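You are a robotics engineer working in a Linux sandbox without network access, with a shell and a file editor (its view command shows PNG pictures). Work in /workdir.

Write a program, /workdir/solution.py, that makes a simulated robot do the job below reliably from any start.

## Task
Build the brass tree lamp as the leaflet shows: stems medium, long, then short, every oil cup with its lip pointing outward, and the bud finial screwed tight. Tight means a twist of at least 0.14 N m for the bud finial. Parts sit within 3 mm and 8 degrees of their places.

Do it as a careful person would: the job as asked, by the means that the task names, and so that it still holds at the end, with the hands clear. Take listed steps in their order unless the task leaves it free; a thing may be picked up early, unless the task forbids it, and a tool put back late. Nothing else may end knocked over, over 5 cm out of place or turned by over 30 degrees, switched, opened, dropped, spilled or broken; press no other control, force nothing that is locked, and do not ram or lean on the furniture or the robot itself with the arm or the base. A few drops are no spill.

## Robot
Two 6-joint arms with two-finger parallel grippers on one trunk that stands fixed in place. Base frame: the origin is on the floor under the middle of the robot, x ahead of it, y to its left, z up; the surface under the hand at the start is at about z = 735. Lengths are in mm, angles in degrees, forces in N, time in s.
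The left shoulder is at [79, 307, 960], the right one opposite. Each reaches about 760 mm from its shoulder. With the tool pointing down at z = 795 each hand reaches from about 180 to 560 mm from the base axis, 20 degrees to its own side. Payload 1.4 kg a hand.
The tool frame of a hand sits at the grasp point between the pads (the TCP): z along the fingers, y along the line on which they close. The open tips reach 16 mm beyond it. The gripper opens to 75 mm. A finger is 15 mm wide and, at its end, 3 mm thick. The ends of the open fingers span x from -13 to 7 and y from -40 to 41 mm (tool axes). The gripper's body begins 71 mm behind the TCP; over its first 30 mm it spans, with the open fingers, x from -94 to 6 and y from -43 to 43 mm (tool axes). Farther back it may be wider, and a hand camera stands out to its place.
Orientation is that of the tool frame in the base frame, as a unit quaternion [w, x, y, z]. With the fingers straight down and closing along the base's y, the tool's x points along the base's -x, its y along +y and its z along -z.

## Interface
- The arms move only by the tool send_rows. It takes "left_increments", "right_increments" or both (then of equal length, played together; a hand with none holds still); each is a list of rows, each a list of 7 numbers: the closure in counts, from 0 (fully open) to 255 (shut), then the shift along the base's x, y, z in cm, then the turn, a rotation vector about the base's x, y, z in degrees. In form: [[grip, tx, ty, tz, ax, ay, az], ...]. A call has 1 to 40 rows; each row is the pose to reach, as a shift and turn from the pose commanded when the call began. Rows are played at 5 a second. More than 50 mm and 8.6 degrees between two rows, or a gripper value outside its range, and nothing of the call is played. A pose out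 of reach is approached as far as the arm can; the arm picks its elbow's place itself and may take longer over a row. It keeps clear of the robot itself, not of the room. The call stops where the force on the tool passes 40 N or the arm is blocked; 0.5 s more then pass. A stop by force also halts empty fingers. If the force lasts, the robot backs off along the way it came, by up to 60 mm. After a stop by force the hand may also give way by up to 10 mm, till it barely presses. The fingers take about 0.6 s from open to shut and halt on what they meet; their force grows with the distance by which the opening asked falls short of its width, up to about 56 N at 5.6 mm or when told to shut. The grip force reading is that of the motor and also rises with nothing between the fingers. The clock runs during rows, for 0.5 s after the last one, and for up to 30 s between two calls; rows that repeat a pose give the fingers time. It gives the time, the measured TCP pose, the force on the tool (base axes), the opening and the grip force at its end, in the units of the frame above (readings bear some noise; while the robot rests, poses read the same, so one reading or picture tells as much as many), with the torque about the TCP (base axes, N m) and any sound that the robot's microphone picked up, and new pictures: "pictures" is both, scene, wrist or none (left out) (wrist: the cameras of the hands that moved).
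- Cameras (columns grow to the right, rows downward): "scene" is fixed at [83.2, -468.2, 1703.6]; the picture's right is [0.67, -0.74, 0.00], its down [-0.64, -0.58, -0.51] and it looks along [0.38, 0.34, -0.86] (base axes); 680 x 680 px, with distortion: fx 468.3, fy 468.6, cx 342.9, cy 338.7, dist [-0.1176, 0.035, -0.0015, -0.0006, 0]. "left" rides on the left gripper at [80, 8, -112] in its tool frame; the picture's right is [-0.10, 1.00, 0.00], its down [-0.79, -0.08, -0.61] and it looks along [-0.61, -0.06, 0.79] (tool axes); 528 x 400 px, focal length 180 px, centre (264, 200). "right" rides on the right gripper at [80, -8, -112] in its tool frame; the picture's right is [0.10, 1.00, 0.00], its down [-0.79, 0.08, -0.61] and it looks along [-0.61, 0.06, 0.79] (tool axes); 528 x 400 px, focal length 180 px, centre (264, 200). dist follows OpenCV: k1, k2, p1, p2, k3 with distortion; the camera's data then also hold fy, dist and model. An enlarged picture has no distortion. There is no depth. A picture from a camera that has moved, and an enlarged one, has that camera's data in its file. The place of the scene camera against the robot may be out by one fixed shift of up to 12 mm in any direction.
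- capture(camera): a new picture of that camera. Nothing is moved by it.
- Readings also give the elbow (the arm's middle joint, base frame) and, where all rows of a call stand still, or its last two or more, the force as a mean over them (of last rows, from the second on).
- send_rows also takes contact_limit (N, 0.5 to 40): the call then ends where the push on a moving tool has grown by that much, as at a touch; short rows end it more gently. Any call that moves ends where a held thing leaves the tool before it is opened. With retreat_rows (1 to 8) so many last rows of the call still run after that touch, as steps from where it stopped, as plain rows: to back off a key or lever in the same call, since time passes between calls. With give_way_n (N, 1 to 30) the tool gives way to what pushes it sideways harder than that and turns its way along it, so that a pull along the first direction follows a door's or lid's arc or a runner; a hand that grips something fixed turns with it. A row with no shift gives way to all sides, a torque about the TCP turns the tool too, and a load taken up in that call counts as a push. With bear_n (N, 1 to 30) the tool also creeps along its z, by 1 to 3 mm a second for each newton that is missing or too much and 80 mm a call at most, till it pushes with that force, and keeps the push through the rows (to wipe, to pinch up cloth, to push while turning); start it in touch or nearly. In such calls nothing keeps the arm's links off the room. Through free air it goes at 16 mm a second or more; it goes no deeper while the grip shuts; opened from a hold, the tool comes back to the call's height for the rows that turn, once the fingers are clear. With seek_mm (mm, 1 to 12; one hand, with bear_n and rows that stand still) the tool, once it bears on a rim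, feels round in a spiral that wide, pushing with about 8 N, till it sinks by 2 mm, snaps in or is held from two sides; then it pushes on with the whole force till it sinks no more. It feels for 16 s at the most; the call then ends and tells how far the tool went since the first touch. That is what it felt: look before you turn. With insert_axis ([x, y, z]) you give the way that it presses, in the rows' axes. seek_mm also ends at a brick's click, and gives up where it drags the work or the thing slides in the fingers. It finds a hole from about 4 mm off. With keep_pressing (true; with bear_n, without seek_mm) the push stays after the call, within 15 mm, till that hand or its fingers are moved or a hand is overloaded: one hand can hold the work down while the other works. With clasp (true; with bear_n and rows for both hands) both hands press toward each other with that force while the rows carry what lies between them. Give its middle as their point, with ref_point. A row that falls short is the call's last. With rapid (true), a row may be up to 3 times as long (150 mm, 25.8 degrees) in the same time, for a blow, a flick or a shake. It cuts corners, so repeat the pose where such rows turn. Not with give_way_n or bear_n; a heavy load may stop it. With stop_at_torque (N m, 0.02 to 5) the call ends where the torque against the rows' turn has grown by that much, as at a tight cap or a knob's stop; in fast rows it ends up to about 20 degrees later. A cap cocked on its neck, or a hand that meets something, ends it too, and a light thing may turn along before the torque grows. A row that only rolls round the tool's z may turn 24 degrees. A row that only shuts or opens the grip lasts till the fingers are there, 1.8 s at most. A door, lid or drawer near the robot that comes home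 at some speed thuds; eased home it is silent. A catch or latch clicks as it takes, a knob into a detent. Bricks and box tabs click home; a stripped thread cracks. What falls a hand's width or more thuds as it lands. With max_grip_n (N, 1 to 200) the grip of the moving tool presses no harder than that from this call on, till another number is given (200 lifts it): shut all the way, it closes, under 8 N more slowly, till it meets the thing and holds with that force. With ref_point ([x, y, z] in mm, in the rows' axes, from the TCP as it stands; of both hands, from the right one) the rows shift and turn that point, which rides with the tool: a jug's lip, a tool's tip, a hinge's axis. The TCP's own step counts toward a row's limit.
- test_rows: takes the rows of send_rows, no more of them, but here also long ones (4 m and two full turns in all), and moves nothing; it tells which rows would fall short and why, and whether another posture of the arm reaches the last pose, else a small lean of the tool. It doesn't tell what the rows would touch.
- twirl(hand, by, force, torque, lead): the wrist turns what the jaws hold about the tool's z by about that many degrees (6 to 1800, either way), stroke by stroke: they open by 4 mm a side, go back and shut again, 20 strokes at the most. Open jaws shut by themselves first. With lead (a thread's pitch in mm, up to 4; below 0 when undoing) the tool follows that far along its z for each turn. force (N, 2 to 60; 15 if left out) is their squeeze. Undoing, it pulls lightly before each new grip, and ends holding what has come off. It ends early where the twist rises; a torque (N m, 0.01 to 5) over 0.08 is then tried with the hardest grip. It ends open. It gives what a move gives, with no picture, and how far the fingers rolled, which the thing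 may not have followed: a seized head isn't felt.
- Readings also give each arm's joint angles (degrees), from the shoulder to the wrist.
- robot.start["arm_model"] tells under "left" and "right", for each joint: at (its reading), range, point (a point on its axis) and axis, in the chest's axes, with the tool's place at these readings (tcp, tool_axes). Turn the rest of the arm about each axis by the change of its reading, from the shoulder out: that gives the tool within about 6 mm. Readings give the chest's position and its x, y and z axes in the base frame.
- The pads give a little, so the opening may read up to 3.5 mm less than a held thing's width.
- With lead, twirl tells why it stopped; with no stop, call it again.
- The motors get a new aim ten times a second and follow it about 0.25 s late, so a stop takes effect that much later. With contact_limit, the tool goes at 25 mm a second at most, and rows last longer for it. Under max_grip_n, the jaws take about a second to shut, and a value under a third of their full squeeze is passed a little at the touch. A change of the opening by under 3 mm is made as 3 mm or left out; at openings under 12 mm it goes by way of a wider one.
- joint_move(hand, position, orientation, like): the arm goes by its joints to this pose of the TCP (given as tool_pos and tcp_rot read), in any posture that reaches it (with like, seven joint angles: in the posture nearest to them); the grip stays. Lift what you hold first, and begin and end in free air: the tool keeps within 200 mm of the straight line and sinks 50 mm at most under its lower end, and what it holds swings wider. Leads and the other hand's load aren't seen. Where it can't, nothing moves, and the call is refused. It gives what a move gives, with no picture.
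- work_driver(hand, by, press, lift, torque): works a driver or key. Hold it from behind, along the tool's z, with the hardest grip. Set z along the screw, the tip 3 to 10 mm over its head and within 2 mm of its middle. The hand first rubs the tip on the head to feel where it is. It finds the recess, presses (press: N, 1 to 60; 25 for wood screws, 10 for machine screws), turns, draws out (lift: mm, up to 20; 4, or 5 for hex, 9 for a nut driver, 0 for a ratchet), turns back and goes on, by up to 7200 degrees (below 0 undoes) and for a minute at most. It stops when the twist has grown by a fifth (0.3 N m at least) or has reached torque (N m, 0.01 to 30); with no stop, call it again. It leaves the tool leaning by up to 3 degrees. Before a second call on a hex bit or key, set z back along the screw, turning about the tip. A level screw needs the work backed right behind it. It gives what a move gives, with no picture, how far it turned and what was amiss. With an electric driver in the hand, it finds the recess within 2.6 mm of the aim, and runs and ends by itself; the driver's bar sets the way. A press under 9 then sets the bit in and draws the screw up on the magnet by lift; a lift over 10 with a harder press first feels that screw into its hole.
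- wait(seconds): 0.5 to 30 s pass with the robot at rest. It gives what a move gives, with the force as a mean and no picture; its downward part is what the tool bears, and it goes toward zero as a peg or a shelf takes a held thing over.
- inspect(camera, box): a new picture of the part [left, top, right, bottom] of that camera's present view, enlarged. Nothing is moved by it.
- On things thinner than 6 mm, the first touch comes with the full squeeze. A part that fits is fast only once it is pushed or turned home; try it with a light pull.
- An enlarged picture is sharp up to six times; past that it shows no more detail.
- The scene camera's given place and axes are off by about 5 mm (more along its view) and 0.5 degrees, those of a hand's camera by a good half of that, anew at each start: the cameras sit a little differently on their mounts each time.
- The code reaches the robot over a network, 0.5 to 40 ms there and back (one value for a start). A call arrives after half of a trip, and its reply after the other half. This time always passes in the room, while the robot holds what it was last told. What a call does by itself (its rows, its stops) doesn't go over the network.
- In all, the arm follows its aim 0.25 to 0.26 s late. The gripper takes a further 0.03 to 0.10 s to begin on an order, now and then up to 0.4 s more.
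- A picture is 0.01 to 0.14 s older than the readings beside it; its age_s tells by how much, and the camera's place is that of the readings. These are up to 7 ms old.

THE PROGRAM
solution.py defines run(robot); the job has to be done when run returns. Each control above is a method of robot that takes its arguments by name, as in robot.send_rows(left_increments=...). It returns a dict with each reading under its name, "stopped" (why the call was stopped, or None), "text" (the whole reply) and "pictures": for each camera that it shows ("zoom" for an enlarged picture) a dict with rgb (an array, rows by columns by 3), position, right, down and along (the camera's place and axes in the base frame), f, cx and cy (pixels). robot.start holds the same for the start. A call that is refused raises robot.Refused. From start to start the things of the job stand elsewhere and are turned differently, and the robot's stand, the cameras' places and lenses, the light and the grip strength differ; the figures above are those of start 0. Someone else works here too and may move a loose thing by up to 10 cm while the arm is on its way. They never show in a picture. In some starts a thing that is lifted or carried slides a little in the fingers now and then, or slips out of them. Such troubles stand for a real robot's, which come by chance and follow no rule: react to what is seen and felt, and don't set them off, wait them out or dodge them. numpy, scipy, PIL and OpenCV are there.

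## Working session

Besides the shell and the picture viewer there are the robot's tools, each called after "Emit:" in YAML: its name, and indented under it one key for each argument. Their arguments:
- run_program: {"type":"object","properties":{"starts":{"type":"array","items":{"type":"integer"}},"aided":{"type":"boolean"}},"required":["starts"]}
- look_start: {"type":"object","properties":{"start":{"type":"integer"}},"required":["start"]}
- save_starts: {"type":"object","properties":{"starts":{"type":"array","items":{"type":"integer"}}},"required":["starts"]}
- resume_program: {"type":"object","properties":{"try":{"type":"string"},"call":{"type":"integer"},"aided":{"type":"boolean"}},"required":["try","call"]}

Start 0 reads:
time: 0.0
left_tool_pos: [291.8, 412.3, 971.2]
left_tcp_rot: [-0.001, -0.001, 1.0, 0.004]
left_contact_force: [0.2, -0.3, 0.6]
left_moment: [0.02, -0.01, 0.0]
left_gripper_width: 75.1
left_finger_force: 0.0
left_joint angles: [-21.9, 5.6, 0.0, 100.7, 73.6, 90.5, -21.8]
left_elbow: [101.9, 317.0, 1223.1]
right_tool_pos: [315.3, -237.1, 1001.0]
right_tcp_rot: [0.0, -0.001, 1.0, 0.002]
right_contact_force: [1.0, -0.2, -0.5]
right_moment: [0.01, 0.01, 0.01]
right_gripper_width: 75.1
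right_finger_force: 0.1
right_joint angles: [11.8, 7.5, 0.0, 91.9, 80.6, 89.8, 11.7]
right_elbow: [113.0, -289.1, 1221.9]
chest position: [-0.1, 0.2, 960.2]
chest axes: [[1.0, 0.0, 0.0], [0.0, 1.0, 0.0], [0.0, 0.0, 1.0]]
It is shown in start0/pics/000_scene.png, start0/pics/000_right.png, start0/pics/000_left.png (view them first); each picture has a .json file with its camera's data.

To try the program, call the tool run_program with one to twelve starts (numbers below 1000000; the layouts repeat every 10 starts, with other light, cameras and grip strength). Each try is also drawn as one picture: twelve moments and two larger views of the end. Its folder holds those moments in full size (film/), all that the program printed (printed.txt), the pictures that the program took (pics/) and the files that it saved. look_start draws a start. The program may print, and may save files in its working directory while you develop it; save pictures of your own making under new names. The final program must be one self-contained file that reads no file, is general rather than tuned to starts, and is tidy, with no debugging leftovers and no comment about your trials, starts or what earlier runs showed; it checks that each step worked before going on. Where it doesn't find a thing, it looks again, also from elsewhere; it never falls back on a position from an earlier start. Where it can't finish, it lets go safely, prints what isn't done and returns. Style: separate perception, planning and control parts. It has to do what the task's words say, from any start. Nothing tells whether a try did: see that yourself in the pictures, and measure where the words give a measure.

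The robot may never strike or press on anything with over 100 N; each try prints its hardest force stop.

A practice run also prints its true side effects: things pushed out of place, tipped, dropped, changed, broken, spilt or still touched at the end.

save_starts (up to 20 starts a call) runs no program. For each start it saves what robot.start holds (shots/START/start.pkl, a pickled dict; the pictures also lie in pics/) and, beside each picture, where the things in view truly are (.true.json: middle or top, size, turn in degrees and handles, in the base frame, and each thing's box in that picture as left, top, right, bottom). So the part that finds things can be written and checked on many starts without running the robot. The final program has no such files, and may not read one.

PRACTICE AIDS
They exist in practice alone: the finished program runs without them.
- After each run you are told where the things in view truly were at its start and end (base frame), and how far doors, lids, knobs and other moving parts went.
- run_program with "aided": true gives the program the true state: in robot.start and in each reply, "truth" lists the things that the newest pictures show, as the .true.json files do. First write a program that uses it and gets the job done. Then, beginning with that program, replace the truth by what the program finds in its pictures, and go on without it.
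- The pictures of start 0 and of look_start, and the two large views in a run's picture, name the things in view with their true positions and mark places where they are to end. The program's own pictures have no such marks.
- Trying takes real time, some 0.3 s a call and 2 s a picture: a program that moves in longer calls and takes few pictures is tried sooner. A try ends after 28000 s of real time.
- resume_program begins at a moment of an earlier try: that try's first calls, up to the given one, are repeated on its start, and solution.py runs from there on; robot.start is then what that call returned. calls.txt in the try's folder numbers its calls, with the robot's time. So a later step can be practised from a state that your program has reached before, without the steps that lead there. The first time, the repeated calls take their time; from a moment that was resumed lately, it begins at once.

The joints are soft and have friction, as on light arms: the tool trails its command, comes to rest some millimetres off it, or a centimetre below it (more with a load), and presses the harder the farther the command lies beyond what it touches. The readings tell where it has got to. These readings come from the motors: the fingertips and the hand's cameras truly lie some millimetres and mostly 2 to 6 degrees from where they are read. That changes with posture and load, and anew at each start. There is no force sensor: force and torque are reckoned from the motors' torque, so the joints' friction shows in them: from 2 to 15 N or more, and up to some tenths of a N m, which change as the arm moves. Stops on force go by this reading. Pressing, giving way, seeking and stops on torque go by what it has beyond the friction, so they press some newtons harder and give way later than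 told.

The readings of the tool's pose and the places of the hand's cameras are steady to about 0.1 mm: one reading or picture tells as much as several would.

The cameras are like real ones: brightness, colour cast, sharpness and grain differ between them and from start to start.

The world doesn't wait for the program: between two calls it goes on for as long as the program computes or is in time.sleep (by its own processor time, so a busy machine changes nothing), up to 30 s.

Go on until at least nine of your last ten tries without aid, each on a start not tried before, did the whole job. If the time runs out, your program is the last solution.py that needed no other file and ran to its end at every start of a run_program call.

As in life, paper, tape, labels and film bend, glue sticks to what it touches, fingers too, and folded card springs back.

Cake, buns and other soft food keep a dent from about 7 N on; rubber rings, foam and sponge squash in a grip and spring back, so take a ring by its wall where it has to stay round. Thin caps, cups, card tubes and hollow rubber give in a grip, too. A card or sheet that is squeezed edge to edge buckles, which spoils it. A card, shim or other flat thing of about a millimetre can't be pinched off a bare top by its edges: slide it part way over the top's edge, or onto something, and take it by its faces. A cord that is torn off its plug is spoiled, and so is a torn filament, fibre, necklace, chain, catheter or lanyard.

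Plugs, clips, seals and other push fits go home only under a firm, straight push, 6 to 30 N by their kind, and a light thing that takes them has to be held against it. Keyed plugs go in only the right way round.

```bash
cd /workdir; ls -laR . | head -50; cat start0/pics/*.json; nproc; free -g; python3 -c "import cv2, scipy, numpy, sys; print(cv2.__version__, scipy.__version__, numpy.__version__, sys.version)"
```

```text
.:
total 16
drwxr-xr-x  4 agent agent 4096 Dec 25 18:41 .
drwxr-xr-x 22 root  root  4096 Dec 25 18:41 ..
drwxr-xr-x  2 agent agent 4096 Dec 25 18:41 pics
drwxr-xr-x  3 agent agent 4096 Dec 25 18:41 start0

./pics:
total 8
drwxr-xr-x 2 agent agent 4096 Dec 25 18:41 .
drwxr-xr-x 4 agent agent 4096 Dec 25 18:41 ..

./start0:
total 12
drwxr-xr-x 3 agent agent 4096 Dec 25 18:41 .
drwxr-xr-x 4 agent agent 4096 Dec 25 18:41 ..
drwxr-xr-x 2 agent agent 4096 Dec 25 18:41 pics

./start0/pics:
total 1324
drwxr-xr-x 2 agent agent   4096 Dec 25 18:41 .
drwxr-xr-x 3 agent agent   4096 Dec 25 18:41 ..
-rw-r--r-- 1 agent agent    197 Jan  1  1970 000_left.json
-rw-r--r-- 1 agent agent 354998 Jan  1  1970 000_left.png
-rw-r--r-- 1 agent agent    197 Jan  1  1970 000_right.json
-rw-r--r-- 1 agent agent 272107 Jan  1  1970 000_right.png
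-rw-r--r-- 1 agent agent    275 Jan  1  1970 000_scene.json
-rw-r--r-- 1 agent agent 704217 Jan  1  1970 000_scene.png
{"position": [211.1, 418.9, 1083.9], "right": [0.0972, 0.9953, 0.0084], "down": [0.7891, -0.0822, 0.6088], "along": [0.6066, -0.0525, -0.7933], "f": 179.8, "cx": 264.0, "cy": 200.0, "age_s": 0.116}{"position": [235.4, -245.2, 1112.4], "right": [-0.0982, 0.9951, 0.0036], "down": [0.7881, 0.0756, 0.6109], "along": [0.6077, 0.0628, -0.7917], "f": 179.8, "cx": 264.0, "cy": 200.0, "age_s": 0.093}{"position": [83.2, -468.2, 1703.6], "right": [0.6703, -0.7421, 0.0], "down": [-0.6375, -0.5758, -0.5119], "along": [0.3799, 0.3431, -0.8591], "f": 468.3, "cx": 342.9, "cy": 338.7, "fy": 468.6, "dist": [-0.1176, 0.035, -0.0015, -0.0006, 0], "model": "radial", "age_s": 0.095}2
               total        used        free      shared  buff/cache   available
Mem:               3           0           3           0           0           3
Swap:              0           0           0
4.12.0 1.16.1 2.3.5 3.13.15 (main, Aug  5 2026, 12:25:43) [GCC 15.3.0]
```

View /workdir/start0/pics/000_scene.png

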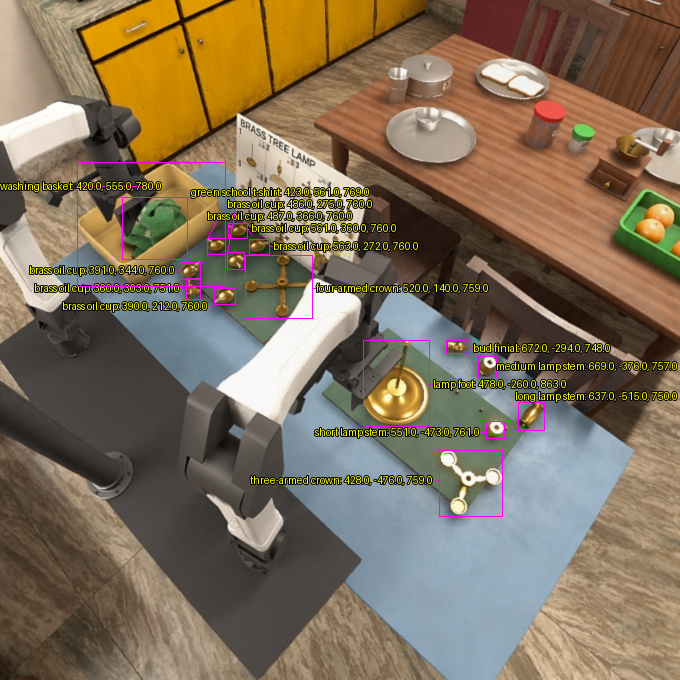

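View /workdir/start0/pics/000_right.png

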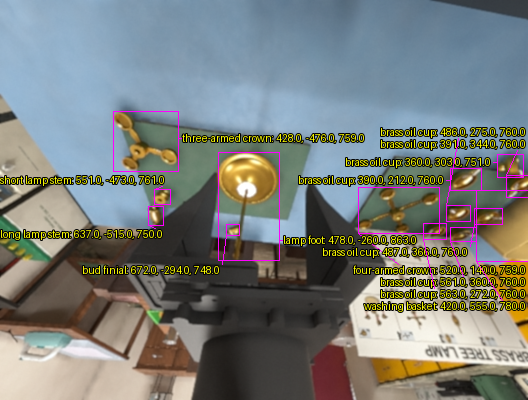

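View /workdir/start0/pics/000_left.png

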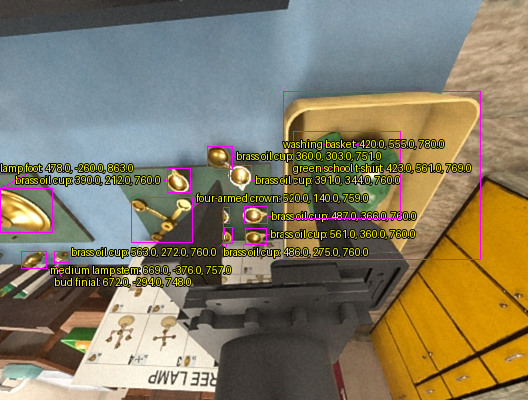

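Emit:
save_starts:
  starts: [0,1,2,3,4,5,6,7,8,9,10,11,12,13,14,15,16,17,18,19]

```text
shots/0: start.pkl, pics/000_scene.true.json, pics/000_right.true.json, pics/000_left.true.json
shots/1: start.pkl, pics/000_scene.true.json, pics/000_right.true.json, pics/000_left.true.json
shots/2: start.pkl, pics/000_scene.true.json, pics/000_right.true.json, pics/000_left.true.json
shots/3: start.pkl, pics/000_scene.true.json, pics/000_right.true.json, pics/000_left.true.json
shots/4: start.pkl, pics/000_scene.true.json, pics/000_right.true.json, pics/000_left.true.json
shots/5: start.pkl, pics/000_scene.true.json, pics/000_right.true.json, pics/000_left.true.json
shots/6: start.pkl, pics/000_scene.true.json, pics/000_right.true.json, pics/000_left.true.json
shots/7: start.pkl, pics/000_scene.true.json, pics/000_right.true.json, pics/000_left.true.json
shots/8: start.pkl, pics/000_scene.true.json, pics/000_right.true.json, pics/000_left.true.json
shots/9: start.pkl, pics/000_scene.true.json, pics/000_right.true.json, pics/000_left.true.json
shots/10: start.pkl, pics/000_scene.true.json, pics/000_right.true.json, pics/000_left.true.json
shots/11: start.pkl, pics/000_scene.true.json, pics/000_right.true.json, pics/000_left.true.json
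shots/12: start.pkl, pics/000_scene.true.json, pics/000_right.true.json, pics/000_left.true.json
shots/13: start.pkl, pics/000_scene.true.json, pics/000_right.true.json, pics/000_left.true.json
shots/14: start.pkl, pics/000_scene.true.json, pics/000_right.true.json, pics/000_left.true.json
shots/15: start.pkl, pics/000_scene.true.json, pics/000_right.true.json, pics/000_left.true.json
shots/16: start.pkl, pics/000_scene.true.json, pics/000_right.true.json, pics/000_left.true.json
shots/17: start.pkl, pics/000_scene.true.json, pics/000_right.true.json, pics/000_left.true.json
shots/18: start.pkl, pics/000_scene.true.json, pics/000_right.true.json, pics/000_left.true.json
shots/19: start.pkl, pics/000_scene.true.json, pics/000_right.true.json, pics/000_left.true.json
```

Emit:
look_start:
  start: 1

```text
time: 0.0
left_tool_pos: [263.6, 460.9, 975.1]
left_tcp_rot: [0.001, -0.002, 1.0, 0.003]
left_contact_force: [-0.4, 0.3, -0.5]
left_moment: [0.0, -0.02, -0.01]
left_gripper_width: 74.9
left_finger_force: 0.1
left_joint angles: [-32.9, 4.7, 0.0, 100.7, 74.2, 90.3, -32.7]
left_elbow: [95.0, 323.2, 1223.0]
right_tool_pos: [297.3, -152.6, 1002.7]
right_tcp_rot: [0.001, -0.001, 1.0, 0.002]
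right_contact_force: [0.4, 0.0, 0.3]
right_moment: [-0.03, -0.02, 0.03]
right_gripper_width: 74.9
right_finger_force: 0.0
right_joint angles: [27.6, 10.0, 0.0, 88.6, 81.3, 89.8, 27.5]
right_elbow: [118.0, -270.0, 1220.0]
chest position: [-0.2, -0.2, 960.2]
chest axes: [[1.0, 0.0, 0.0], [0.0, 1.0, 0.0], [0.0, 0.0, 1.0]]
pictures: runs/002_start1/pics/000_scene.png, runs/002_start1/pics/000_right.png, runs/002_start1/pics/000_left.png
```

```bash
cd /workdir; cat shots/0/pics/000_scene.true.json; echo; python3 -c "
import pickle
d=pickle.load(open('shots/0/start.pkl','rb'))
for k,v in d.items():
    if k=='pictures':
        for c,p in v.items(): print(c,{a:(b if a!='rgb' else b.shape) for a,b in p.items()})
    else: print(k,':',v)
"
```

```text
{"time_s": 0.0, "things": [{"name": "medium lamp stem", "centre": [669.0, -376.0, 757.0], "size": [38.0, 36.0, 44.0], "yaw": -153.0, "tilt": 0, "foot_top_z": [735.0, 779.0], "box": [478, 356, 496, 377]}, {"name": "four-armed crown", "centre": [520.0, 140.0, 759.0], "size": [145.0, 145.0, 24.0], "yaw": -90.0, "tilt": 0, "foot_top_z": [747.0, 771.0], "box": [245, 255, 312, 318]}, {"name": "brass oil cup", "centre": [391.0, 344.0, 760.0], "size": [54.0, 41.0, 26.0], "yaw": 2.0, "tilt": 0, "foot_top_z": [747.0, 773.0], "box": [181, 262, 200, 279]}, {"name": "brass oil cup", "centre": [487.0, 366.0, 760.0], "size": [54.0, 41.0, 26.0], "yaw": 100.0, "tilt": 0, "foot_top_z": [747.0, 773.0], "box": [207, 238, 225, 254]}, {"name": "brass oil cup", "centre": [561.0, 360.0, 760.0], "size": [54.0, 41.0, 26.0], "yaw": 110.0, "tilt": 0, "foot_top_z": [747.0, 773.0], "box": [228, 223, 247, 238]}, {"name": "brass oil cup", "centre": [390.0, 212.0, 760.0], "size": [54.0, 41.0, 26.0], "yaw": 175.0, "tilt": 0, "foot_top_z": [747.0, 773.0], "box":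 [214, 288, 235, 304]}, {"name": "long lamp stem", "centre": [637.0, -515.0, 750.0], "size": [32.0, 30.0, 60.0], "yaw": 88.0, "tilt": 90, "foot_top_z": [730.0, 770.0], "box": [518, 402, 544, 430]}, {"name": "three-armed crown", "centre": [428.0, -476.0, 759.0], "size": [129.0, 116.0, 24.0], "yaw": -12.0, "tilt": 0, "foot_top_z": [747.0, 771.0], "box": [439, 450, 502, 516]}, {"name": "brass oil cup", "centre": [360.0, 303.0, 751.0], "size": [54.0, 41.0, 26.0], "yaw": 46.0, "tilt": 55, "foot_top_z": [722.0, 781.0], "box": [186, 278, 200, 299]}, {"name": "brass oil cup", "centre": [486.0, 275.0, 760.0], "size": [54.0, 41.0, 26.0], "yaw": -110.0, "tilt": 0, "foot_top_z": [747.0, 773.0], "box": [227, 252, 244, 269]}, {"name": "brass oil cup", "centre": [563.0, 272.0, 760.0], "size": [54.0, 41.0, 26.0], "yaw": -30.0, "tilt": 0, "foot_top_z": [747.0, 773.0], "box": [249, 239, 269, 254]}, {"name": "short lamp stem", "centre": [551.0, -473.0, 761.0], "size": [33.0, 31.0, 28.0], "yaw": -163.0, "tilt": 0, "foot_top_z": [747.0, 775.0], "box": [486, 421, 504, 438]}, {"name": "bud finial", "centre": [672.0, -294.0, 748.0], "size": [27.0, 27.0, 52.0], "yaw": -57.0, "tilt": 90, "foot_top_z": [735.0, 762.0], "box": [446, 340, 469, 353]}, {"name": "green school t-shirt", "centre": [423.0, 561.0, 769.0], "corners": [[373.0, 653.0, 740.0], [320.0, 511.0, 747.0], [450.0, 480.0, 751.0], [527.0, 632.0, 741.0]], "top_z": 840.0, "own_corners": [[436.0, 528.0, 745.0], [440.0, 554.0, 740.0], [508.0, 619.0, 740.0], [321.0, 534.0, 740.0]], "lies_open": 0.22, "neck": [405.0, 605.0, 741.0], "box": [122, 197, 187, 259]}, {"name": "washing basket", "centre": [420.0, 555.0, 780.0], "size": [320.0, 250.0, 90.0], "yaw": 0.0, "tilt": 0, "foot_top_z": [735.0, 825.0], "box": [77, 162, 225, 286]}, {"name": "lamp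 foot", "centre": [478.0, -260.0, 863.0], "size": [146.0, 146.0, 233.0], "yaw": -90.0, "tilt": 0, "foot_top_z": [747.0, 980.0], "box": [363, 340, 429, 426]}]}
stopped : None
text : time: 0.0
left_tool_pos: [291.8, 412.3, 971.2]
left_tcp_rot: [-0.001, -0.001, 1.0, 0.004]
left_contact_force: [0.2, -0.3, 0.6]
left_moment: [0.02, -0.01, 0.0]
left_gripper_width: 75.1
left_finger_force: 0.0
left_joint angles: [-21.9, 5.6, 0.0, 100.7, 73.6, 90.5, -21.8]
left_elbow: [101.9, 317.0, 1223.1]
right_tool_pos: [315.3, -237.1, 1001.0]
right_tcp_rot: [0.0, -0.001, 1.0, 0.002]
right_contact_force: [1.0, -0.2, -0.5]
right_moment: [0.01, 0.01, 0.01]
right_gripper_width: 75.1
right_finger_force: 0.1
right_joint angles: [11.8, 7.5, 0.0, 91.9, 80.6, 89.8, 11.7]
right_elbow: [113.0, -289.1, 1221.9]
chest position: [-0.1, 0.2, 960.2]
chest axes: [[1.0, 0.0, 0.0], [0.0, 1.0, 0.0], [0.0, 0.0, 1.0]]
time : 0.0
left_tool_pos : [291.8, 412.3, 971.2]
left_tcp_rot : [-0.001, -0.001, 1.0, 0.004]
left_contact_force : [0.2, -0.3, 0.6]
left_moment : [0.02, -0.01, 0.0]
left_gripper_width : 75.1
left_finger_force : 0.0
left_joint angles : [-21.9, 5.6, 0.0, 100.7, 73.6, 90.5, -21.8]
left_elbow : [101.9, 317.0, 1223.1]
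right_tool_pos : [315.3, -237.1, 1001.0]
right_tcp_rot : [0.0, -0.001, 1.0, 0.002]
right_contact_force : [1.0, -0.2, -0.5]
right_moment : [0.01, 0.01, 0.01]
right_gripper_width : 75.1
right_finger_force : 0.1
right_joint angles : [11.8, 7.5, 0.0, 91.9, 80.6, 89.8, 11.7]
right_elbow : [113.0, -289.1, 1221.9]
chest position : [-0.1, 0.2, 960.2]
chest axes : [[1.0, 0.0, 0.0], [0.0, 1.0, 0.0], [0.0, 0.0, 1.0]]
scene {'position': array([  83.2, -468.2, 1703.6]), 'right': array([ 0.6703, -0.7421,  0.    ]), 'down': array([-0.6375, -0.5758, -0.5119]), 'along': array([ 0.3799,  0.3431, -0.8591]), 'f': 468.3, 'cx': 342.9, 'cy': 338.7, 'fy': 468.6, 'dist': array([-0.1176,  0.035 , -0.0015, -0.0006,  0.    ]), 'model': 'radial', 'age_s': 0.095, 'rgb': (680, 680, 3)}
right {'position': array([ 235.4, -245.2, 1112.4]), 'right': array([-0.0982,  0.9951,  0.0036]), 'down': array([0.7881, 0.0756, 0.6109]), 'along': array([ 0.6077,  0.0628, -0.7917]), 'f': 179.8, 'cx': 264.0, 'cy': 200.0, 'age_s': 0.093, 'rgb': (400, 528, 3)}
left {'position': array([ 211.1,  418.9, 1083.9]), 'right': array([0.0972, 0.9953, 0.0084]), 'down': array([ 0.7891, -0.0822,  0.6088]), 'along': array([ 0.6066, -0.0525, -0.7933]), 'f': 179.8, 'cx': 264.0, 'cy': 200.0, 'age_s': 0.116, 'rgb': (400, 528, 3)}
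arm_model : {'left': {'at': [-21.87, 5.58, 0.0, 100.73, 73.62, 90.52, -21.77], 'range': [[-148.0, 173.0], [-88.0, 118.0], [0.0, 0.0], [2.0, 175.0], [-88.0, 88.0], [2.0, 178.0], [-118.0, 118.0]], 'point': [[60.0, 300.0, -40.9], [78.6, 307.4, 0.0], [78.6, 307.4, 0.0], [102.4, 317.0, 262.7], [336.3, 410.9, 251.5], [373.0, 425.6, 177.6], [336.2, 411.2, 142.2]], 'axis': [[0.0, 0.0, -1.0], [-0.3725, 0.928, 0.0], [0.0, 0.0, 0.0], [-0.3725, 0.928, 0.0], [-0.3725, 0.928, 0.0], [0.928, 0.3725, 0.0011], [0.0023, -0.0088, 1.0]], 'slides': [False, False, False, False, False, False, False], 'tcp': [291.9, 412.3, 11.3], 'tool_axes': [[-1.0, -0.0018, 0.0023], [-0.0018, 1.0, 0.0088], [-0.0023, 0.0088, -1.0]]}, 'right': {'at': [11.78, 7.48, 0.0, 91.87, 80.64, 89.8, 11.66], 'range': [[-148.0, 173.0], [-88.0, 118.0], [0.0, 0.0], [2.0, 175.0], [-88.0, 88.0], [2.0, 178.0], [-118.0, 118.0]], 'point': [[60.0, -300.0, -40.9], [79.6, -295.9, 0.0], [79.6, -295.9, 0.0], [113.2, -288.9, 261.8], [359.4, -237.5, 281.1], [398.1, -229.5, 207.1], [359.4, -237.4, 171.8]], 'axis': [[0.0, 0.0, 1.0], [-0.2042, 0.9789, 0.0], [0.0, 0.0, 0.0], [-0.2042, 0.9789, 0.0], [-0.2042, 0.9789, 0.0], [-0.9789, -0.2042, 0.0], [-0.0007, 0.0035, -1.0]], 'slides': [False, False, False, False, False, False, False], 'tcp': [315.3, -237.1, 40.9], 'tool_axes': [[-1.0, -0.0022, 0.0007], [-0.0022, 1.0, 0.0035], [-0.0007, 0.0035, -1.0]]}}
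```

View /workdir/runs/002_start1/pics/000_scene.png

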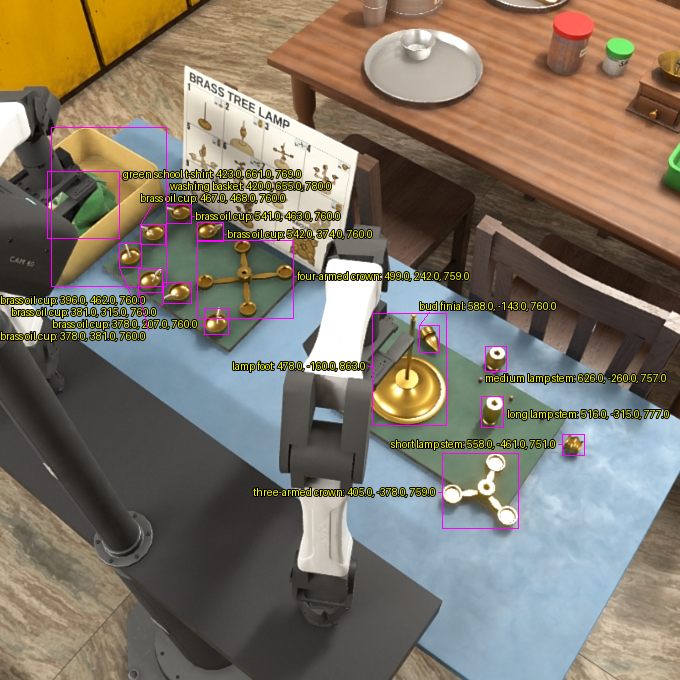

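```bash
cd /workdir; python3 -c "
import json,pickle
for s in range(20):
    d=json.load(open(f'shots/{s}/pics/000_scene.true.json'))
    st=pickle.load(open(f'shots/{s}/start.pkl','rb'))
    print('START',s, st['scene']['position'], st['scene']['f'], st['scene']['rgb'].shape, st['left']['f'], st['right']['f'], st['left']['rgb'].shape, st['chest position'], st['left_tool_pos'], st['right_tool_pos'])
    if s<12:
      for t in sorted(d['things'],key=lambda t:t['name']):
        print('   ',t['name'],t['centre'],t.get('size'),t.get('yaw'),t.get('tilt'),t.get('foot_top_z'))
"
```

```text
Traceback (most recent call last):
  File "<string>", line 6, in <module>
    print('START',s, st['scene']['position'], st['scene']['f'], st['scene']['rgb'].shape, st['left']['f'], st['right']['f'], st['left']['rgb'].shape, st['chest position'], st['left_tool_pos'], st['right_tool_pos'])
                     ~~^^^^^^^^^
KeyError: 'scene'
```

```bash
cd /workdir; mkdir -p view; python3 -c "
import pickle,numpy as np
from PIL import Image
ims=[pickle.load(open(f'shots/{s}/start.pkl','rb'))['scene']['rgb'] for s in range(20)]
for k in range(0,12,4):
    Image.fromarray(np.vstack([np.hstack(ims[k:k+2]),np.hstack(ims[k+2:k+4])])).save(f'view/m{k}.png')
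"
```

```text
Traceback (most recent call last):
  File "<string>", line 4, in <module>
    ims=[pickle.load(open(f'shots/{s}/start.pkl','rb'))['scene']['rgb'] for s in range(20)]
         ~~~~~~~~~~~~~~~~~~~~~~~~~~~~~~~~~~~~~~~~~~~~~~^^^^^^^^^
KeyError: 'scene'
```

```bash
cd /workdir; python3 -c "
import json,pickle
for s in range(20):
    d=json.load(open(f'shots/{s}/pics/000_scene.true.json'))
    st=pickle.load(open(f'shots/{s}/start.pkl','rb')); p=st['pictures']
    print('START',s, p['scene']['position'], p['scene']['f'], p['scene']['rgb'].shape, p['left']['f'], p['right']['f'], p['left']['rgb'].shape, st['chest position'], st['left_tool_pos'], st['right_tool_pos'])
    if s<12:
      for t in sorted(d['things'],key=lambda t:t['name']):
        print('   ',t['name'],t['centre'],t.get('size'),t.get('yaw'),t.get('tilt'),t.get('foot_top_z'))
"
```

```text
START 0 [  83.2 -468.2 1703.6] 468.3 (680, 680, 3) 179.8 179.8 (400, 528, 3) [-0.1, 0.2, 960.2] [291.8, 412.3, 971.2] [315.3, -237.1, 1001.0]
    brass oil cup [391.0, 344.0, 760.0] [54.0, 41.0, 26.0] 2.0 0 [747.0, 773.0]
    brass oil cup [487.0, 366.0, 760.0] [54.0, 41.0, 26.0] 100.0 0 [747.0, 773.0]
    brass oil cup [561.0, 360.0, 760.0] [54.0, 41.0, 26.0] 110.0 0 [747.0, 773.0]
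    brass oil cup [390.0, 212.0, 760.0] [54.0, 41.0, 26.0] 175.0 0 [747.0, 773.0]
    brass oil cup [360.0, 303.0, 751.0] [54.0, 41.0, 26.0] 46.0 55 [722.0, 781.0]
    brass oil cup [486.0, 275.0, 760.0] [54.0, 41.0, 26.0] -110.0 0 [747.0, 773.0]
    brass oil cup [563.0, 272.0, 760.0] [54.0, 41.0, 26.0] -30.0 0 [747.0, 773.0]
    bud finial [672.0, -294.0, 748.0] [27.0, 27.0, 52.0] -57.0 90 [735.0, 762.0]
    four-armed crown [520.0, 140.0, 759.0] [145.0, 145.0, 24.0] -90.0 0 [747.0, 771.0]
    green school t-shirt [423.0, 561.0, 769.0] None None None None
    lamp foot [478.0, -260.0, 863.0] [146.0, 146.0, 233.0] -90.0 0 [747.0, 980.0]
    long lamp stem [637.0, -515.0, 750.0] [32.0, 30.0, 60.0] 88.0 90 [730.0, 770.0]
    medium lamp stem [669.0, -376.0, 757.0] [38.0, 36.0, 44.0] -153.0 0 [735.0, 779.0]
    short lamp stem [551.0, -473.0, 761.0] [33.0, 31.0, 28.0] -163.0 0 [747.0, 775.0]
    three-armed crown [428.0, -476.0, 759.0] [129.0, 116.0, 24.0] -12.0 0 [747.0, 771.0]
    washing basket [420.0, 555.0, 780.0] [320.0, 250.0, 90.0] 0.0 0 [735.0, 825.0]
START 1 [-173.6 -517.3 2012.5] 799.4 (680, 680, 3) 179.8 179.8 (400, 528, 3) [-0.2, -0.2, 960.2] [263.6, 460.9, 975.1] [297.3, -152.6, 1002.7]
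    brass oil cup [396.0, 462.0, 760.0] [54.0, 41.0, 26.0] 60.0 0 [747.0, 773.0]
    brass oil cup [467.0, 468.0, 760.0] [54.0, 41.0, 26.0] 100.0 0 [747.0, 773.0]
    brass oil cup [541.0, 463.0, 760.0] [54.0, 41.0, 26.0] 110.0 0 [747.0, 773.0]
    brass oil cup [378.0, 207.0, 760.0] [54.0, 41.0, 26.0] 30.0 0 [747.0, 773.0]
    brass oil cup [381.0, 315.0, 760.0] [54.0, 41.0, 26.0] 158.0 0 [747.0, 773.0]
    brass oil cup [378.0, 381.0, 760.0] [54.0, 41.0, 26.0] 0.0 0 [747.0, 773.0]
    brass oil cup [542.0, 374.0, 760.0] [54.0, 41.0, 26.0] -30.0 0 [747.0, 773.0]
    bud finial [588.0, -143.0, 760.0] [27.0, 27.0, 52.0] -126.0 90 [747.0, 774.0]
    four-armed crown [499.0, 242.0, 759.0] [145.0, 145.0, 24.0] -90.0 0 [747.0, 771.0]
    green school t-shirt [423.0, 661.0, 769.0] None None None None
    lamp foot [478.0, -160.0, 863.0] [146.0, 146.0, 233.0] -90.0 0 [747.0, 980.0]
    long lamp stem [516.0, -315.0, 777.0] [32.0, 30.0, 60.0] 2.0 0 [747.0, 807.0]
    medium lamp stem [626.0, -260.0, 757.0] [38.0, 36.0, 44.0] 176.0 0 [735.0, 779.0]
    short lamp stem [558.0, -461.0, 751.0] [33.0, 31.0, 28.0] -176.0 90 [728.0, 773.0]
    three-armed crown [405.0, -378.0, 759.0] [129.0, 116.0, 24.0] -77.0 0 [747.0, 771.0]
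    washing basket [420.0, 655.0, 780.0] [320.0, 250.0, 90.0] 0.0 0 [735.0, 825.0]
START 2 [ 126.1 -224.7 1860.7] 508.4 (680, 680, 3) 179.8 179.8 (400, 528, 3) [0.1, -0.2, 960.0] [292.1, 408.6, 970.6] [327.1, -220.4, 973.5]
    brass oil cup [356.0, 339.0, 747.0] [54.0, 41.0, 26.0] 55.0 56 [712.0, 782.0]
    brass oil cup [445.0, 304.0, 760.0] [54.0, 41.0, 26.0] 176.0 0 [747.0, 773.0]
    brass oil cup [561.0, 310.0, 760.0] [54.0, 41.0, 26.0] 110.0 0 [747.0, 773.0]
    brass oil cup [390.0, 46.0, 760.0] [54.0, 41.0, 26.0] -81.0 0 [747.0, 773.0]
    brass oil cup [414.0, 219.0, 760.0] [54.0, 41.0, 26.0] -80.0 0 [747.0, 773.0]
    brass oil cup [486.0, 225.0, 760.0] [54.0, 41.0, 26.0] -110.0 0 [747.0, 773.0]
    brass oil cup [563.0, 222.0, 760.0] [54.0, 41.0, 26.0] -30.0 0 [747.0, 773.0]
    bud finial [668.0, -220.0, 748.0] [27.0, 27.0, 52.0] -67.0 90 [735.0, 762.0]
    four-armed crown [520.0, 90.0, 759.0] [145.0, 145.0, 24.0] -90.0 0 [747.0, 771.0]
    green school t-shirt [423.0, 511.0, 769.0] None None None None
    lamp foot [478.0, -310.0, 863.0] [146.0, 146.0, 233.0] -90.0 0 [747.0, 980.0]
    long lamp stem [493.0, -492.0, 777.0] [32.0, 30.0, 60.0] -43.0 0 [747.0, 807.0]
    medium lamp stem [627.0, -308.0, 757.0] [38.0, 36.0, 44.0] -52.0 0 [735.0, 779.0]
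    short lamp stem [641.0, -552.0, 751.0] [33.0, 31.0, 28.0] -99.0 90 [728.0, 773.0]
    three-armed crown [369.0, -536.0, 759.0] [129.0, 116.0, 24.0] 159.0 0 [747.0, 771.0]
    washing basket [420.0, 505.0, 780.0] [320.0, 250.0, 90.0] 0.0 0 [735.0, 825.0]
START 3 [ 148.5 -115.5 1857.4] 472.9 (680, 680, 3) 179.8 179.8 (400, 528, 3) [-0.2, -0.0, 959.7] [294.8, 407.8, 1007.1] [320.5, -231.8, 1026.5]
    brass oil cup [370.0, 315.0, 760.0] [54.0, 41.0, 26.0] -172.0 0 [747.0, 773.0]
    brass oil cup [455.0, 308.0, 760.0] [54.0, 41.0, 26.0] 136.0 0 [747.0, 773.0]
    brass oil cup [561.0, 310.0, 760.0] [54.0, 41.0, 26.0] 110.0 0 [747.0, 773.0]
    brass oil cup [389.0, 61.0, 760.0] [54.0, 41.0, 26.0] 163.0 0 [747.0, 773.0]
    brass oil cup [349.0, 203.0, 747.0] [54.0, 41.0, 26.0] -76.0 56 [712.0, 782.0]
    brass oil cup [469.0, 209.0, 760.0] [54.0, 41.0, 26.0] 148.0 0 [747.0, 773.0]
    brass oil cup [563.0, 222.0, 760.0] [54.0, 41.0, 26.0] -30.0 0 [747.0, 773.0]
    bud finial [573.0, -220.0, 773.0] [27.0, 27.0, 52.0] -90.0 0 [747.0, 799.0]
    four-armed crown [520.0, 90.0, 759.0] [145.0, 145.0, 24.0] -90.0 0 [747.0, 771.0]
    green school t-shirt [423.0, 511.0, 769.0] None None None None
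    lamp foot [478.0, -310.0, 863.0] [146.0, 146.0, 233.0] -90.0 0 [747.0, 980.0]
    long lamp stem [592.0, -483.0, 777.0] [32.0, 30.0, 60.0] 171.0 0 [747.0, 807.0]
    medium lamp stem [622.0, -316.0, 757.0] [38.0, 36.0, 44.0] 39.0 0 [735.0, 779.0]
    short lamp stem [573.0, -540.0, 761.0] [33.0, 31.0, 28.0] -90.0 0 [747.0, 775.0]
    three-armed crown [461.0, -531.0, 759.0] [129.0, 116.0, 24.0] -69.0 0 [747.0, 771.0]
    washing basket [420.0, 505.0, 780.0] [320.0, 250.0, 90.0] 0.0 0 [735.0, 825.0]
START 4 [ 224.9  687.  1464.8] 571.0 (680, 680, 3) 179.8 179.8 (400, 528, 3) [-0.0, -0.1, 960.0] [291.6, 411.2, 971.2] [296.5, -260.3, 1009.5]
    brass oil cup [352.0, 372.0, 747.0] [54.0, 41.0, 26.0] -95.0 56 [712.0, 782.0]
    brass oil cup [487.0, 366.0, 760.0] [54.0, 41.0, 26.0] 100.0 0 [747.0, 773.0]
    brass oil cup [561.0, 360.0, 760.0] [54.0, 41.0, 26.0] 110.0 0 [747.0, 773.0]
    brass oil cup [380.0, 196.0, 760.0] [54.0, 41.0, 26.0] 120.0 0 [747.0, 773.0]
    brass oil cup [343.0, 275.0, 747.0] [54.0, 41.0, 26.0] 168.0 43 [716.0, 778.0]
    brass oil cup [486.0, 275.0, 760.0] [54.0, 41.0, 26.0] -110.0 0 [747.0, 773.0]
    brass oil cup [563.0, 272.0, 760.0] [54.0, 41.0, 26.0] -30.0 0 [747.0, 773.0]
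    bud finial [625.0, -298.0, 748.0] [27.0, 27.0, 52.0] 122.0 90 [735.0, 762.0]
    four-armed crown [452.0, 62.0, 759.0] [145.0, 145.0, 24.0] 97.0 0 [747.0, 771.0]
    green school t-shirt [423.0, 561.0, 769.0] None None None None
    lamp foot [478.0, -260.0, 863.0] [146.0, 146.0, 233.0] -90.0 0 [747.0, 980.0]
    long lamp stem [560.0, -467.0, 777.0] [32.0, 30.0, 60.0] 139.0 0 [747.0, 807.0]
    medium lamp stem [637.0, -380.0, 757.0] [38.0, 36.0, 44.0] -36.0 0 [735.0, 779.0]
    short lamp stem [547.0, -548.0, 751.0] [33.0, 31.0, 28.0] 167.0 90 [735.0, 766.0]
    three-armed crown [407.0, -448.0, 759.0] [129.0, 116.0, 24.0] -179.0 0 [747.0, 771.0]
    washing basket [420.0, 555.0, 780.0] [320.0, 250.0, 90.0] 0.0 0 [735.0, 825.0]
START 5 [-237.2  657.6 1876.6] 701.1 (680, 680, 3) 179.8 179.8 (400, 528, 3) [0.2, 0.0, 960.0] [305.4, 134.9, 994.5] [246.8, -477.5, 972.8]
    brass oil cup [416.0, 410.0, 760.0] [54.0, 41.0, 26.0] 60.0 0 [747.0, 773.0]
    brass oil cup [487.0, 416.0, 760.0] [54.0, 41.0, 26.0] 100.0 0 [747.0, 773.0]
    brass oil cup [561.0, 410.0, 760.0] [54.0, 41.0, 26.0] 110.0 0 [747.0, 773.0]
    brass oil cup [385.0, 154.0, 760.0] [54.0, 41.0, 26.0] 43.0 0 [747.0, 773.0]
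    brass oil cup [352.0, 319.0, 747.0] [54.0, 41.0, 26.0] -95.0 56 [712.0, 782.0]
    brass oil cup [459.0, 307.0, 760.0] [54.0, 41.0, 26.0] 160.0 0 [747.0, 773.0]
    brass oil cup [563.0, 322.0, 760.0] [54.0, 41.0, 26.0] -30.0 0 [747.0, 773.0]
    bud finial [586.0, -154.0, 760.0] [27.0, 27.0, 52.0] 170.0 90 [743.0, 777.0]
    four-armed crown [520.0, 190.0, 759.0] [145.0, 145.0, 24.0] -90.0 0 [747.0, 771.0]
    lamp parts board [488.0, 280.0, 741.0] [350.0, 230.0, 12.0] -90.0 0 [735.0, 747.0]
    lamp work board [488.0, -280.0, 747.0] [390.0, 230.0, 24.0] -90.0 0 [735.0, 759.0]
    leaflet [668.0, 270.0, 882.0] [420.0, 121.0, 295.0] -90.0 0 [735.0, 1030.0]
    long lamp stem [343.0, -342.0, 750.0] [32.0, 30.0, 60.0] -89.0 90 [735.0, 765.0]
    medium lamp stem [624.0, -253.0, 757.0] [38.0, 36.0, 44.0] 11.0 0 [735.0, 779.0]
    short lamp stem [640.0, -457.0, 751.0] [33.0, 31.0, 28.0] -78.0 90 [730.0, 771.0]
    three-armed crown [482.0, -438.0, 759.0] [129.0, 116.0, 24.0] 121.0 0 [747.0, 771.0]
START 6 [-362.4 -988.3 2144.9] 799.4 (680, 680, 3) 179.8 179.8 (400, 528, 3) [0.0, -0.0, 960.0] [284.5, 424.8, 972.4] [313.2, -239.8, 973.3]
    brass oil cup [406.0, 339.0, 760.0] [54.0, 41.0, 26.0] 150.0 0 [747.0, 773.0]
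    brass oil cup [487.0, 366.0, 760.0] [54.0, 41.0, 26.0] 100.0 0 [747.0, 773.0]
    brass oil cup [561.0, 360.0, 760.0] [54.0, 41.0, 26.0] 110.0 0 [747.0, 773.0]
    brass oil cup [393.0, 112.0, 760.0] [54.0, 41.0, 26.0] -15.0 0 [747.0, 773.0]
    brass oil cup [400.0, 224.0, 760.0] [54.0, 41.0, 26.0] 45.0 0 [747.0, 773.0]
    brass oil cup [486.0, 275.0, 760.0] [54.0, 41.0, 26.0] -110.0 0 [747.0, 773.0]
    brass oil cup [563.0, 272.0, 760.0] [54.0, 41.0, 26.0] -30.0 0 [747.0, 773.0]
    bud finial [669.0, -210.0, 748.0] [27.0, 27.0, 52.0] -31.0 90 [735.0, 762.0]
    four-armed crown [520.0, 140.0, 759.0] [145.0, 145.0, 24.0] -90.0 0 [747.0, 771.0]
    green school t-shirt [423.0, 561.0, 769.0] None None None None
    lamp foot [478.0, -260.0, 863.0] [146.0, 146.0, 233.0] -90.0 0 [747.0, 980.0]
    long lamp stem [573.0, -425.0, 777.0] [32.0, 30.0, 60.0] -90.0 0 [747.0, 807.0]
    medium lamp stem [646.0, -322.0, 757.0] [38.0, 36.0, 44.0] -5.0 0 [735.0, 779.0]
    short lamp stem [573.0, -490.0, 761.0] [33.0, 31.0, 28.0] -90.0 0 [747.0, 775.0]
    three-armed crown [448.0, -499.0, 759.0] [129.0, 116.0, 24.0] -128.0 0 [747.0, 771.0]
    washing basket [420.0, 555.0, 780.0] [320.0, 250.0, 90.0] 0.0 0 [735.0, 825.0]
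START 7 [ 181.7  187.6 1802.3] 555.2 (680, 680, 3) 179.8 179.8 (400, 528, 3) [-0.0, 0.2, 960.1] [288.8, 420.0, 972.6] [337.7, -262.8, 973.1]
    brass oil cup [416.0, 360.0, 760.0] [54.0, 41.0, 26.0] 60.0 0 [747.0, 773.0]
    brass oil cup [487.0, 366.0, 760.0] [54.0, 41.0, 26.0] 100.0 0 [747.0, 773.0]
    brass oil cup [561.0, 360.0, 760.0] [54.0, 41.0, 26.0] 110.0 0 [747.0, 773.0]
    brass oil cup [398.0, 84.0, 760.0] [54.0, 41.0, 26.0] -155.0 0 [747.0, 773.0]
    brass oil cup [349.0, 273.0, 747.0] [54.0, 41.0, 26.0] -128.0 56 [712.0, 782.0]
    brass oil cup [486.0, 275.0, 760.0] [54.0, 41.0, 26.0] -110.0 0 [747.0, 773.0]
    brass oil cup [563.0, 259.0, 760.0] [54.0, 41.0, 26.0] -180.0 0 [747.0, 773.0]
    bud finial [616.0, -358.0, 752.0] [27.0, 27.0, 52.0] 2.0 127 [725.0, 778.0]
    four-armed crown [520.0, 140.0, 759.0] [145.0, 145.0, 24.0] -90.0 0 [747.0, 771.0]
    green school t-shirt [423.0, 561.0, 769.0] None None None None
    lamp foot [478.0, -260.0, 863.0] [146.0, 146.0, 233.0] -90.0 0 [747.0, 980.0]
    long lamp stem [573.0, -425.0, 777.0] [32.0, 30.0, 60.0] -90.0 0 [747.0, 807.0]
    medium lamp stem [642.0, -250.0, 753.0] [38.0, 36.0, 44.0] -125.0 75 [725.0, 782.0]
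    short lamp stem [342.0, -344.0, 751.0] [33.0, 31.0, 28.0] 97.0 90 [730.0, 771.0]
    three-armed crown [442.0, -451.0, 759.0] [129.0, 116.0, 24.0] -23.0 0 [747.0, 771.0]
    washing basket [420.0, 555.0, 780.0] [320.0, 250.0, 90.0] 0.0 0 [735.0, 825.0]
START 8 [-404.2 -842.7 2104.8] 799.4 (680, 680, 3) 179.8 179.8 (400, 528, 3) [-0.0, 0.1, 960.1] [267.3, 450.7, 1012.9] [306.5, -132.1, 995.5]
    brass oil cup [401.0, 456.0, 760.0] [54.0, 41.0, 26.0] 63.0 0 [747.0, 773.0]
    brass oil cup [472.0, 465.0, 760.0] [54.0, 41.0, 26.0] 103.0 0 [747.0, 773.0]
    brass oil cup [546.0, 463.0, 760.0] [54.0, 41.0, 26.0] 113.0 0 [747.0, 773.0]
    brass oil cup [380.0, 192.0, 760.0] [54.0, 41.0, 26.0] 157.0 0 [747.0, 773.0]
    brass oil cup [380.0, 330.0, 760.0] [54.0, 41.0, 26.0] 51.0 0 [747.0, 773.0]
    brass oil cup [475.0, 374.0, 760.0] [54.0, 41.0, 26.0] -107.0 0 [747.0, 773.0]
    brass oil cup [552.0, 375.0, 760.0] [54.0, 41.0, 26.0] -27.0 0 [747.0, 773.0]
    bud finial [654.0, -175.0, 748.0] [27.0, 27.0, 52.0] -111.0 90 [735.0, 762.0]
    four-armed crown [516.0, 241.0, 759.0] [145.0, 145.0, 24.0] -87.0 0 [747.0, 771.0]
    green school t-shirt [423.0, 661.0, 769.0] None None None None
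    lamp foot [478.0, -160.0, 863.0] [146.0, 146.0, 233.0] -90.0 0 [747.0, 980.0]
    lamp work board [488.0, -230.0, 747.0] [390.0, 230.0, 24.0] -90.0 0 [735.0, 759.0]
    long lamp stem [482.0, -424.0, 777.0] [32.0, 30.0, 60.0] 86.0 0 [747.0, 807.0]
    medium lamp stem [646.0, -233.0, 753.0] [38.0, 36.0, 44.0] 91.0 90 [729.0, 777.0]
    short lamp stem [573.0, -390.0, 761.0] [33.0, 31.0, 28.0] -90.0 0 [747.0, 775.0]
    three-armed crown [451.0, -323.0, 759.0] [129.0, 116.0, 24.0] -180.0 0 [747.0, 771.0]
START 9 [-139.3 -640.8 1936.8] 713.9 (680, 680, 3) 179.8 179.8 (400, 528, 3) [-0.0, 0.0, 960.1] [286.7, 424.3, 1005.5] [292.4, -160.8, 1005.6]
    brass oil cup [416.0, 360.0, 760.0] [54.0, 41.0, 26.0] 60.0 0 [747.0, 773.0]
    brass oil cup [487.0, 366.0, 760.0] [54.0, 41.0, 26.0] 100.0 0 [747.0, 773.0]
    brass oil cup [561.0, 360.0, 760.0] [54.0, 41.0, 26.0] 110.0 0 [747.0, 773.0]
    brass oil cup [391.0, 161.0, 760.0] [54.0, 41.0, 26.0] -54.0 0 [747.0, 773.0]
    brass oil cup [351.0, 256.0, 747.0] [54.0, 41.0, 26.0] -110.0 56 [712.0, 782.0]
    brass oil cup [486.0, 275.0, 760.0] [54.0, 41.0, 26.0] -110.0 0 [747.0, 773.0]
    brass oil cup [563.0, 272.0, 760.0] [54.0, 41.0, 26.0] -30.0 0 [747.0, 773.0]
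    bud finial [655.0, -313.0, 748.0] [27.0, 27.0, 52.0] 156.0 90 [735.0, 762.0]
    four-armed crown [520.0, 140.0, 759.0] [145.0, 145.0, 24.0] -90.0 0 [747.0, 771.0]
    green school t-shirt [423.0, 561.0, 769.0] None None None None
    lamp foot [478.0, -260.0, 863.0] [146.0, 146.0, 233.0] -90.0 0 [747.0, 980.0]
    long lamp stem [563.0, -398.0, 777.0] [32.0, 30.0, 60.0] -7.0 0 [747.0, 807.0]
    medium lamp stem [592.0, -255.0, 769.0] [38.0, 36.0, 44.0] 125.0 0 [747.0, 791.0]
    short lamp stem [594.0, -514.0, 761.0] [33.0, 31.0, 28.0] -29.0 0 [747.0, 775.0]
    three-armed crown [413.0, -466.0, 759.0] [129.0, 116.0, 24.0] 105.0 0 [747.0, 771.0]
    washing basket [420.0, 555.0, 780.0] [320.0, 250.0, 90.0] 0.0 0 [735.0, 825.0]
START 10 [ -72.5 -840.7 1069.9] 592.7 (680, 680, 3) 179.8 179.8 (400, 528, 3) [-0.1, -0.1, 959.9] [290.9, 411.5, 971.3] [303.7, -252.2, 973.2]
    brass oil cup [391.0, 344.0, 760.0] [54.0, 41.0, 26.0] 2.0 0 [747.0, 773.0]
    brass oil cup [487.0, 366.0, 760.0] [54.0, 41.0, 26.0] 100.0 0 [747.0, 773.0]
    brass oil cup [561.0, 360.0, 760.0] [54.0, 41.0, 26.0] 110.0 0 [747.0, 773.0]
    brass oil cup [390.0, 212.0, 760.0] [54.0, 41.0, 26.0] 175.0 0 [747.0, 773.0]
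    brass oil cup [360.0, 303.0, 751.0] [54.0, 41.0, 26.0] 46.0 55 [722.0, 781.0]
    brass oil cup [486.0, 275.0, 760.0] [54.0, 41.0, 26.0] -110.0 0 [747.0, 773.0]
    brass oil cup [563.0, 272.0, 760.0] [54.0, 41.0, 26.0] -30.0 0 [747.0, 773.0]
    bud finial [672.0, -294.0, 748.0] [27.0, 27.0, 52.0] -57.0 90 [735.0, 762.0]
    four-armed crown [520.0, 140.0, 759.0] [145.0, 145.0, 24.0] -90.0 0 [747.0, 771.0]
    green school t-shirt [423.0, 561.0, 769.0] None None None None
    lamp foot [478.0, -260.0, 863.0] [146.0, 146.0, 233.0] -90.0 0 [747.0, 980.0]
    long lamp stem [637.0, -515.0, 750.0] [32.0, 30.0, 60.0] 88.0 90 [730.0, 770.0]
    medium lamp stem [669.0, -376.0, 757.0] [38.0, 36.0, 44.0] -153.0 0 [735.0, 779.0]
    short lamp stem [551.0, -473.0, 761.0] [33.0, 31.0, 28.0] -163.0 0 [747.0, 775.0]
    three-armed crown [428.0, -476.0, 759.0] [129.0, 116.0, 24.0] -12.0 0 [747.0, 771.0]
    washing basket [420.0, 555.0, 780.0] [320.0, 250.0, 90.0] 0.0 0 [735.0, 825.0]
START 11 [  51.7  964.1 1792. ] 799.4 (680, 680, 3) 179.8 179.8 (400, 528, 3) [0.0, 0.0, 959.9] [262.9, 460.8, 974.2] [296.7, -153.4, 1002.7]
    brass oil cup [396.0, 462.0, 760.0] [54.0, 41.0, 26.0] 60.0 0 [747.0, 773.0]
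    brass oil cup [467.0, 468.0, 760.0] [54.0, 41.0, 26.0] 100.0 0 [747.0, 773.0]
    brass oil cup [541.0, 463.0, 760.0] [54.0, 41.0, 26.0] 110.0 0 [747.0, 773.0]
    brass oil cup [378.0, 207.0, 760.0] [54.0, 41.0, 26.0] 30.0 0 [747.0, 773.0]
    brass oil cup [381.0, 315.0, 760.0] [54.0, 41.0, 26.0] 158.0 0 [747.0, 773.0]
    brass oil cup [378.0, 381.0, 760.0] [54.0, 41.0, 26.0] 0.0 0 [747.0, 773.0]
    brass oil cup [542.0, 374.0, 760.0] [54.0, 41.0, 26.0] -30.0 0 [747.0, 773.0]
    bud finial [588.0, -143.0, 760.0] [27.0, 27.0, 52.0] -126.0 90 [747.0, 774.0]
    four-armed crown [499.0, 242.0, 759.0] [145.0, 145.0, 24.0] -90.0 0 [747.0, 771.0]
    green school t-shirt [423.0, 661.0, 769.0] None None None None
    lamp foot [478.0, -160.0, 863.0] [146.0, 146.0, 233.0] -90.0 0 [747.0, 980.0]
    long lamp stem [516.0, -315.0, 777.0] [32.0, 30.0, 60.0] 2.0 0 [747.0, 807.0]
    medium lamp stem [626.0, -260.0, 757.0] [38.0, 36.0, 44.0] 176.0 0 [735.0, 779.0]
    short lamp stem [558.0, -461.0, 751.0] [33.0, 31.0, 28.0] -176.0 90 [728.0, 773.0]
    three-armed crown [405.0, -378.0, 759.0] [129.0, 116.0, 24.0] -77.0 0 [747.0, 771.0]
    washing basket [420.0, 655.0, 780.0] [320.0, 250.0, 90.0] 0.0 0 [735.0, 825.0]
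START 12 [  74.8  349.2 1731.6] 555.6 (680, 680, 3) 179.8 179.8 (400, 528, 3) [0.0, 0.0, 960.0] [293.8, 409.5, 970.8] [310.8, -242.9, 1006.5]
START 13 [ -96.9 -110.2 2139. ] 684.0 (680, 680, 3) 179.8 179.8 (400, 528, 3) [0.0, 0.1, 960.0] [293.3, 406.8, 970.7] [348.4, -267.1, 973.2]
START 14 [-261.5 -983.6 2191.8] 799.4 (680, 680, 3) 179.8 179.8 (400, 528, 3) [-0.1, -0.1, 960.3] [293.4, 412.3, 971.4] [357.9, -292.4, 973.2]
START 15 [  83.1  772.1 1391.1] 696.3 (680, 680, 3) 179.8 179.8 (400, 528, 3) [-0.2, 0.2, 960.0] [309.2, 126.4, 1003.5] [298.3, -149.5, 1012.5]
START 16 [-374.4 1545.9 2207.4] 799.4 (680, 680, 3) 179.8 179.8 (400, 528, 3) [0.1, 0.0, 960.0] [284.9, 425.1, 972.6] [230.2, -492.7, 973.0]
START 17 [-171.  -869.7 2278.8] 799.4 (680, 680, 3) 179.8 179.8 (400, 528, 3) [0.1, -0.0, 960.0] [288.8, 419.9, 972.6] [286.6, -170.6, 1018.7]
START 18 [ -39.9 -585.4 1958.5] 752.1 (680, 680, 3) 179.8 179.8 (400, 528, 3) [0.0, 0.0, 960.1] [269.6, 453.6, 974.3] [338.4, -203.1, 973.2]
START 19 [  62.  -919.  1075.5] 608.9 (680, 680, 3) 179.8 179.8 (400, 528, 3) [-0.0, -0.1, 960.0] [286.2, 424.1, 971.0] [274.9, -189.3, 1026.2]
```

```bash
cd /workdir; mkdir -p view; python3 -c "
import pickle,numpy as np
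from PIL import Image
ims=[pickle.load(open(f'shots/{s}/start.pkl','rb'))['pictures']['scene']['rgb'] for s in range(20)]
for k in range(0,12,4):
    Image.fromarray(np.vstack([np.hstack(ims[k:k+2]),np.hstack(ims[k+2:k+4])])).save(f'view/m{k}.png')
"
```

```text
(no output)
```

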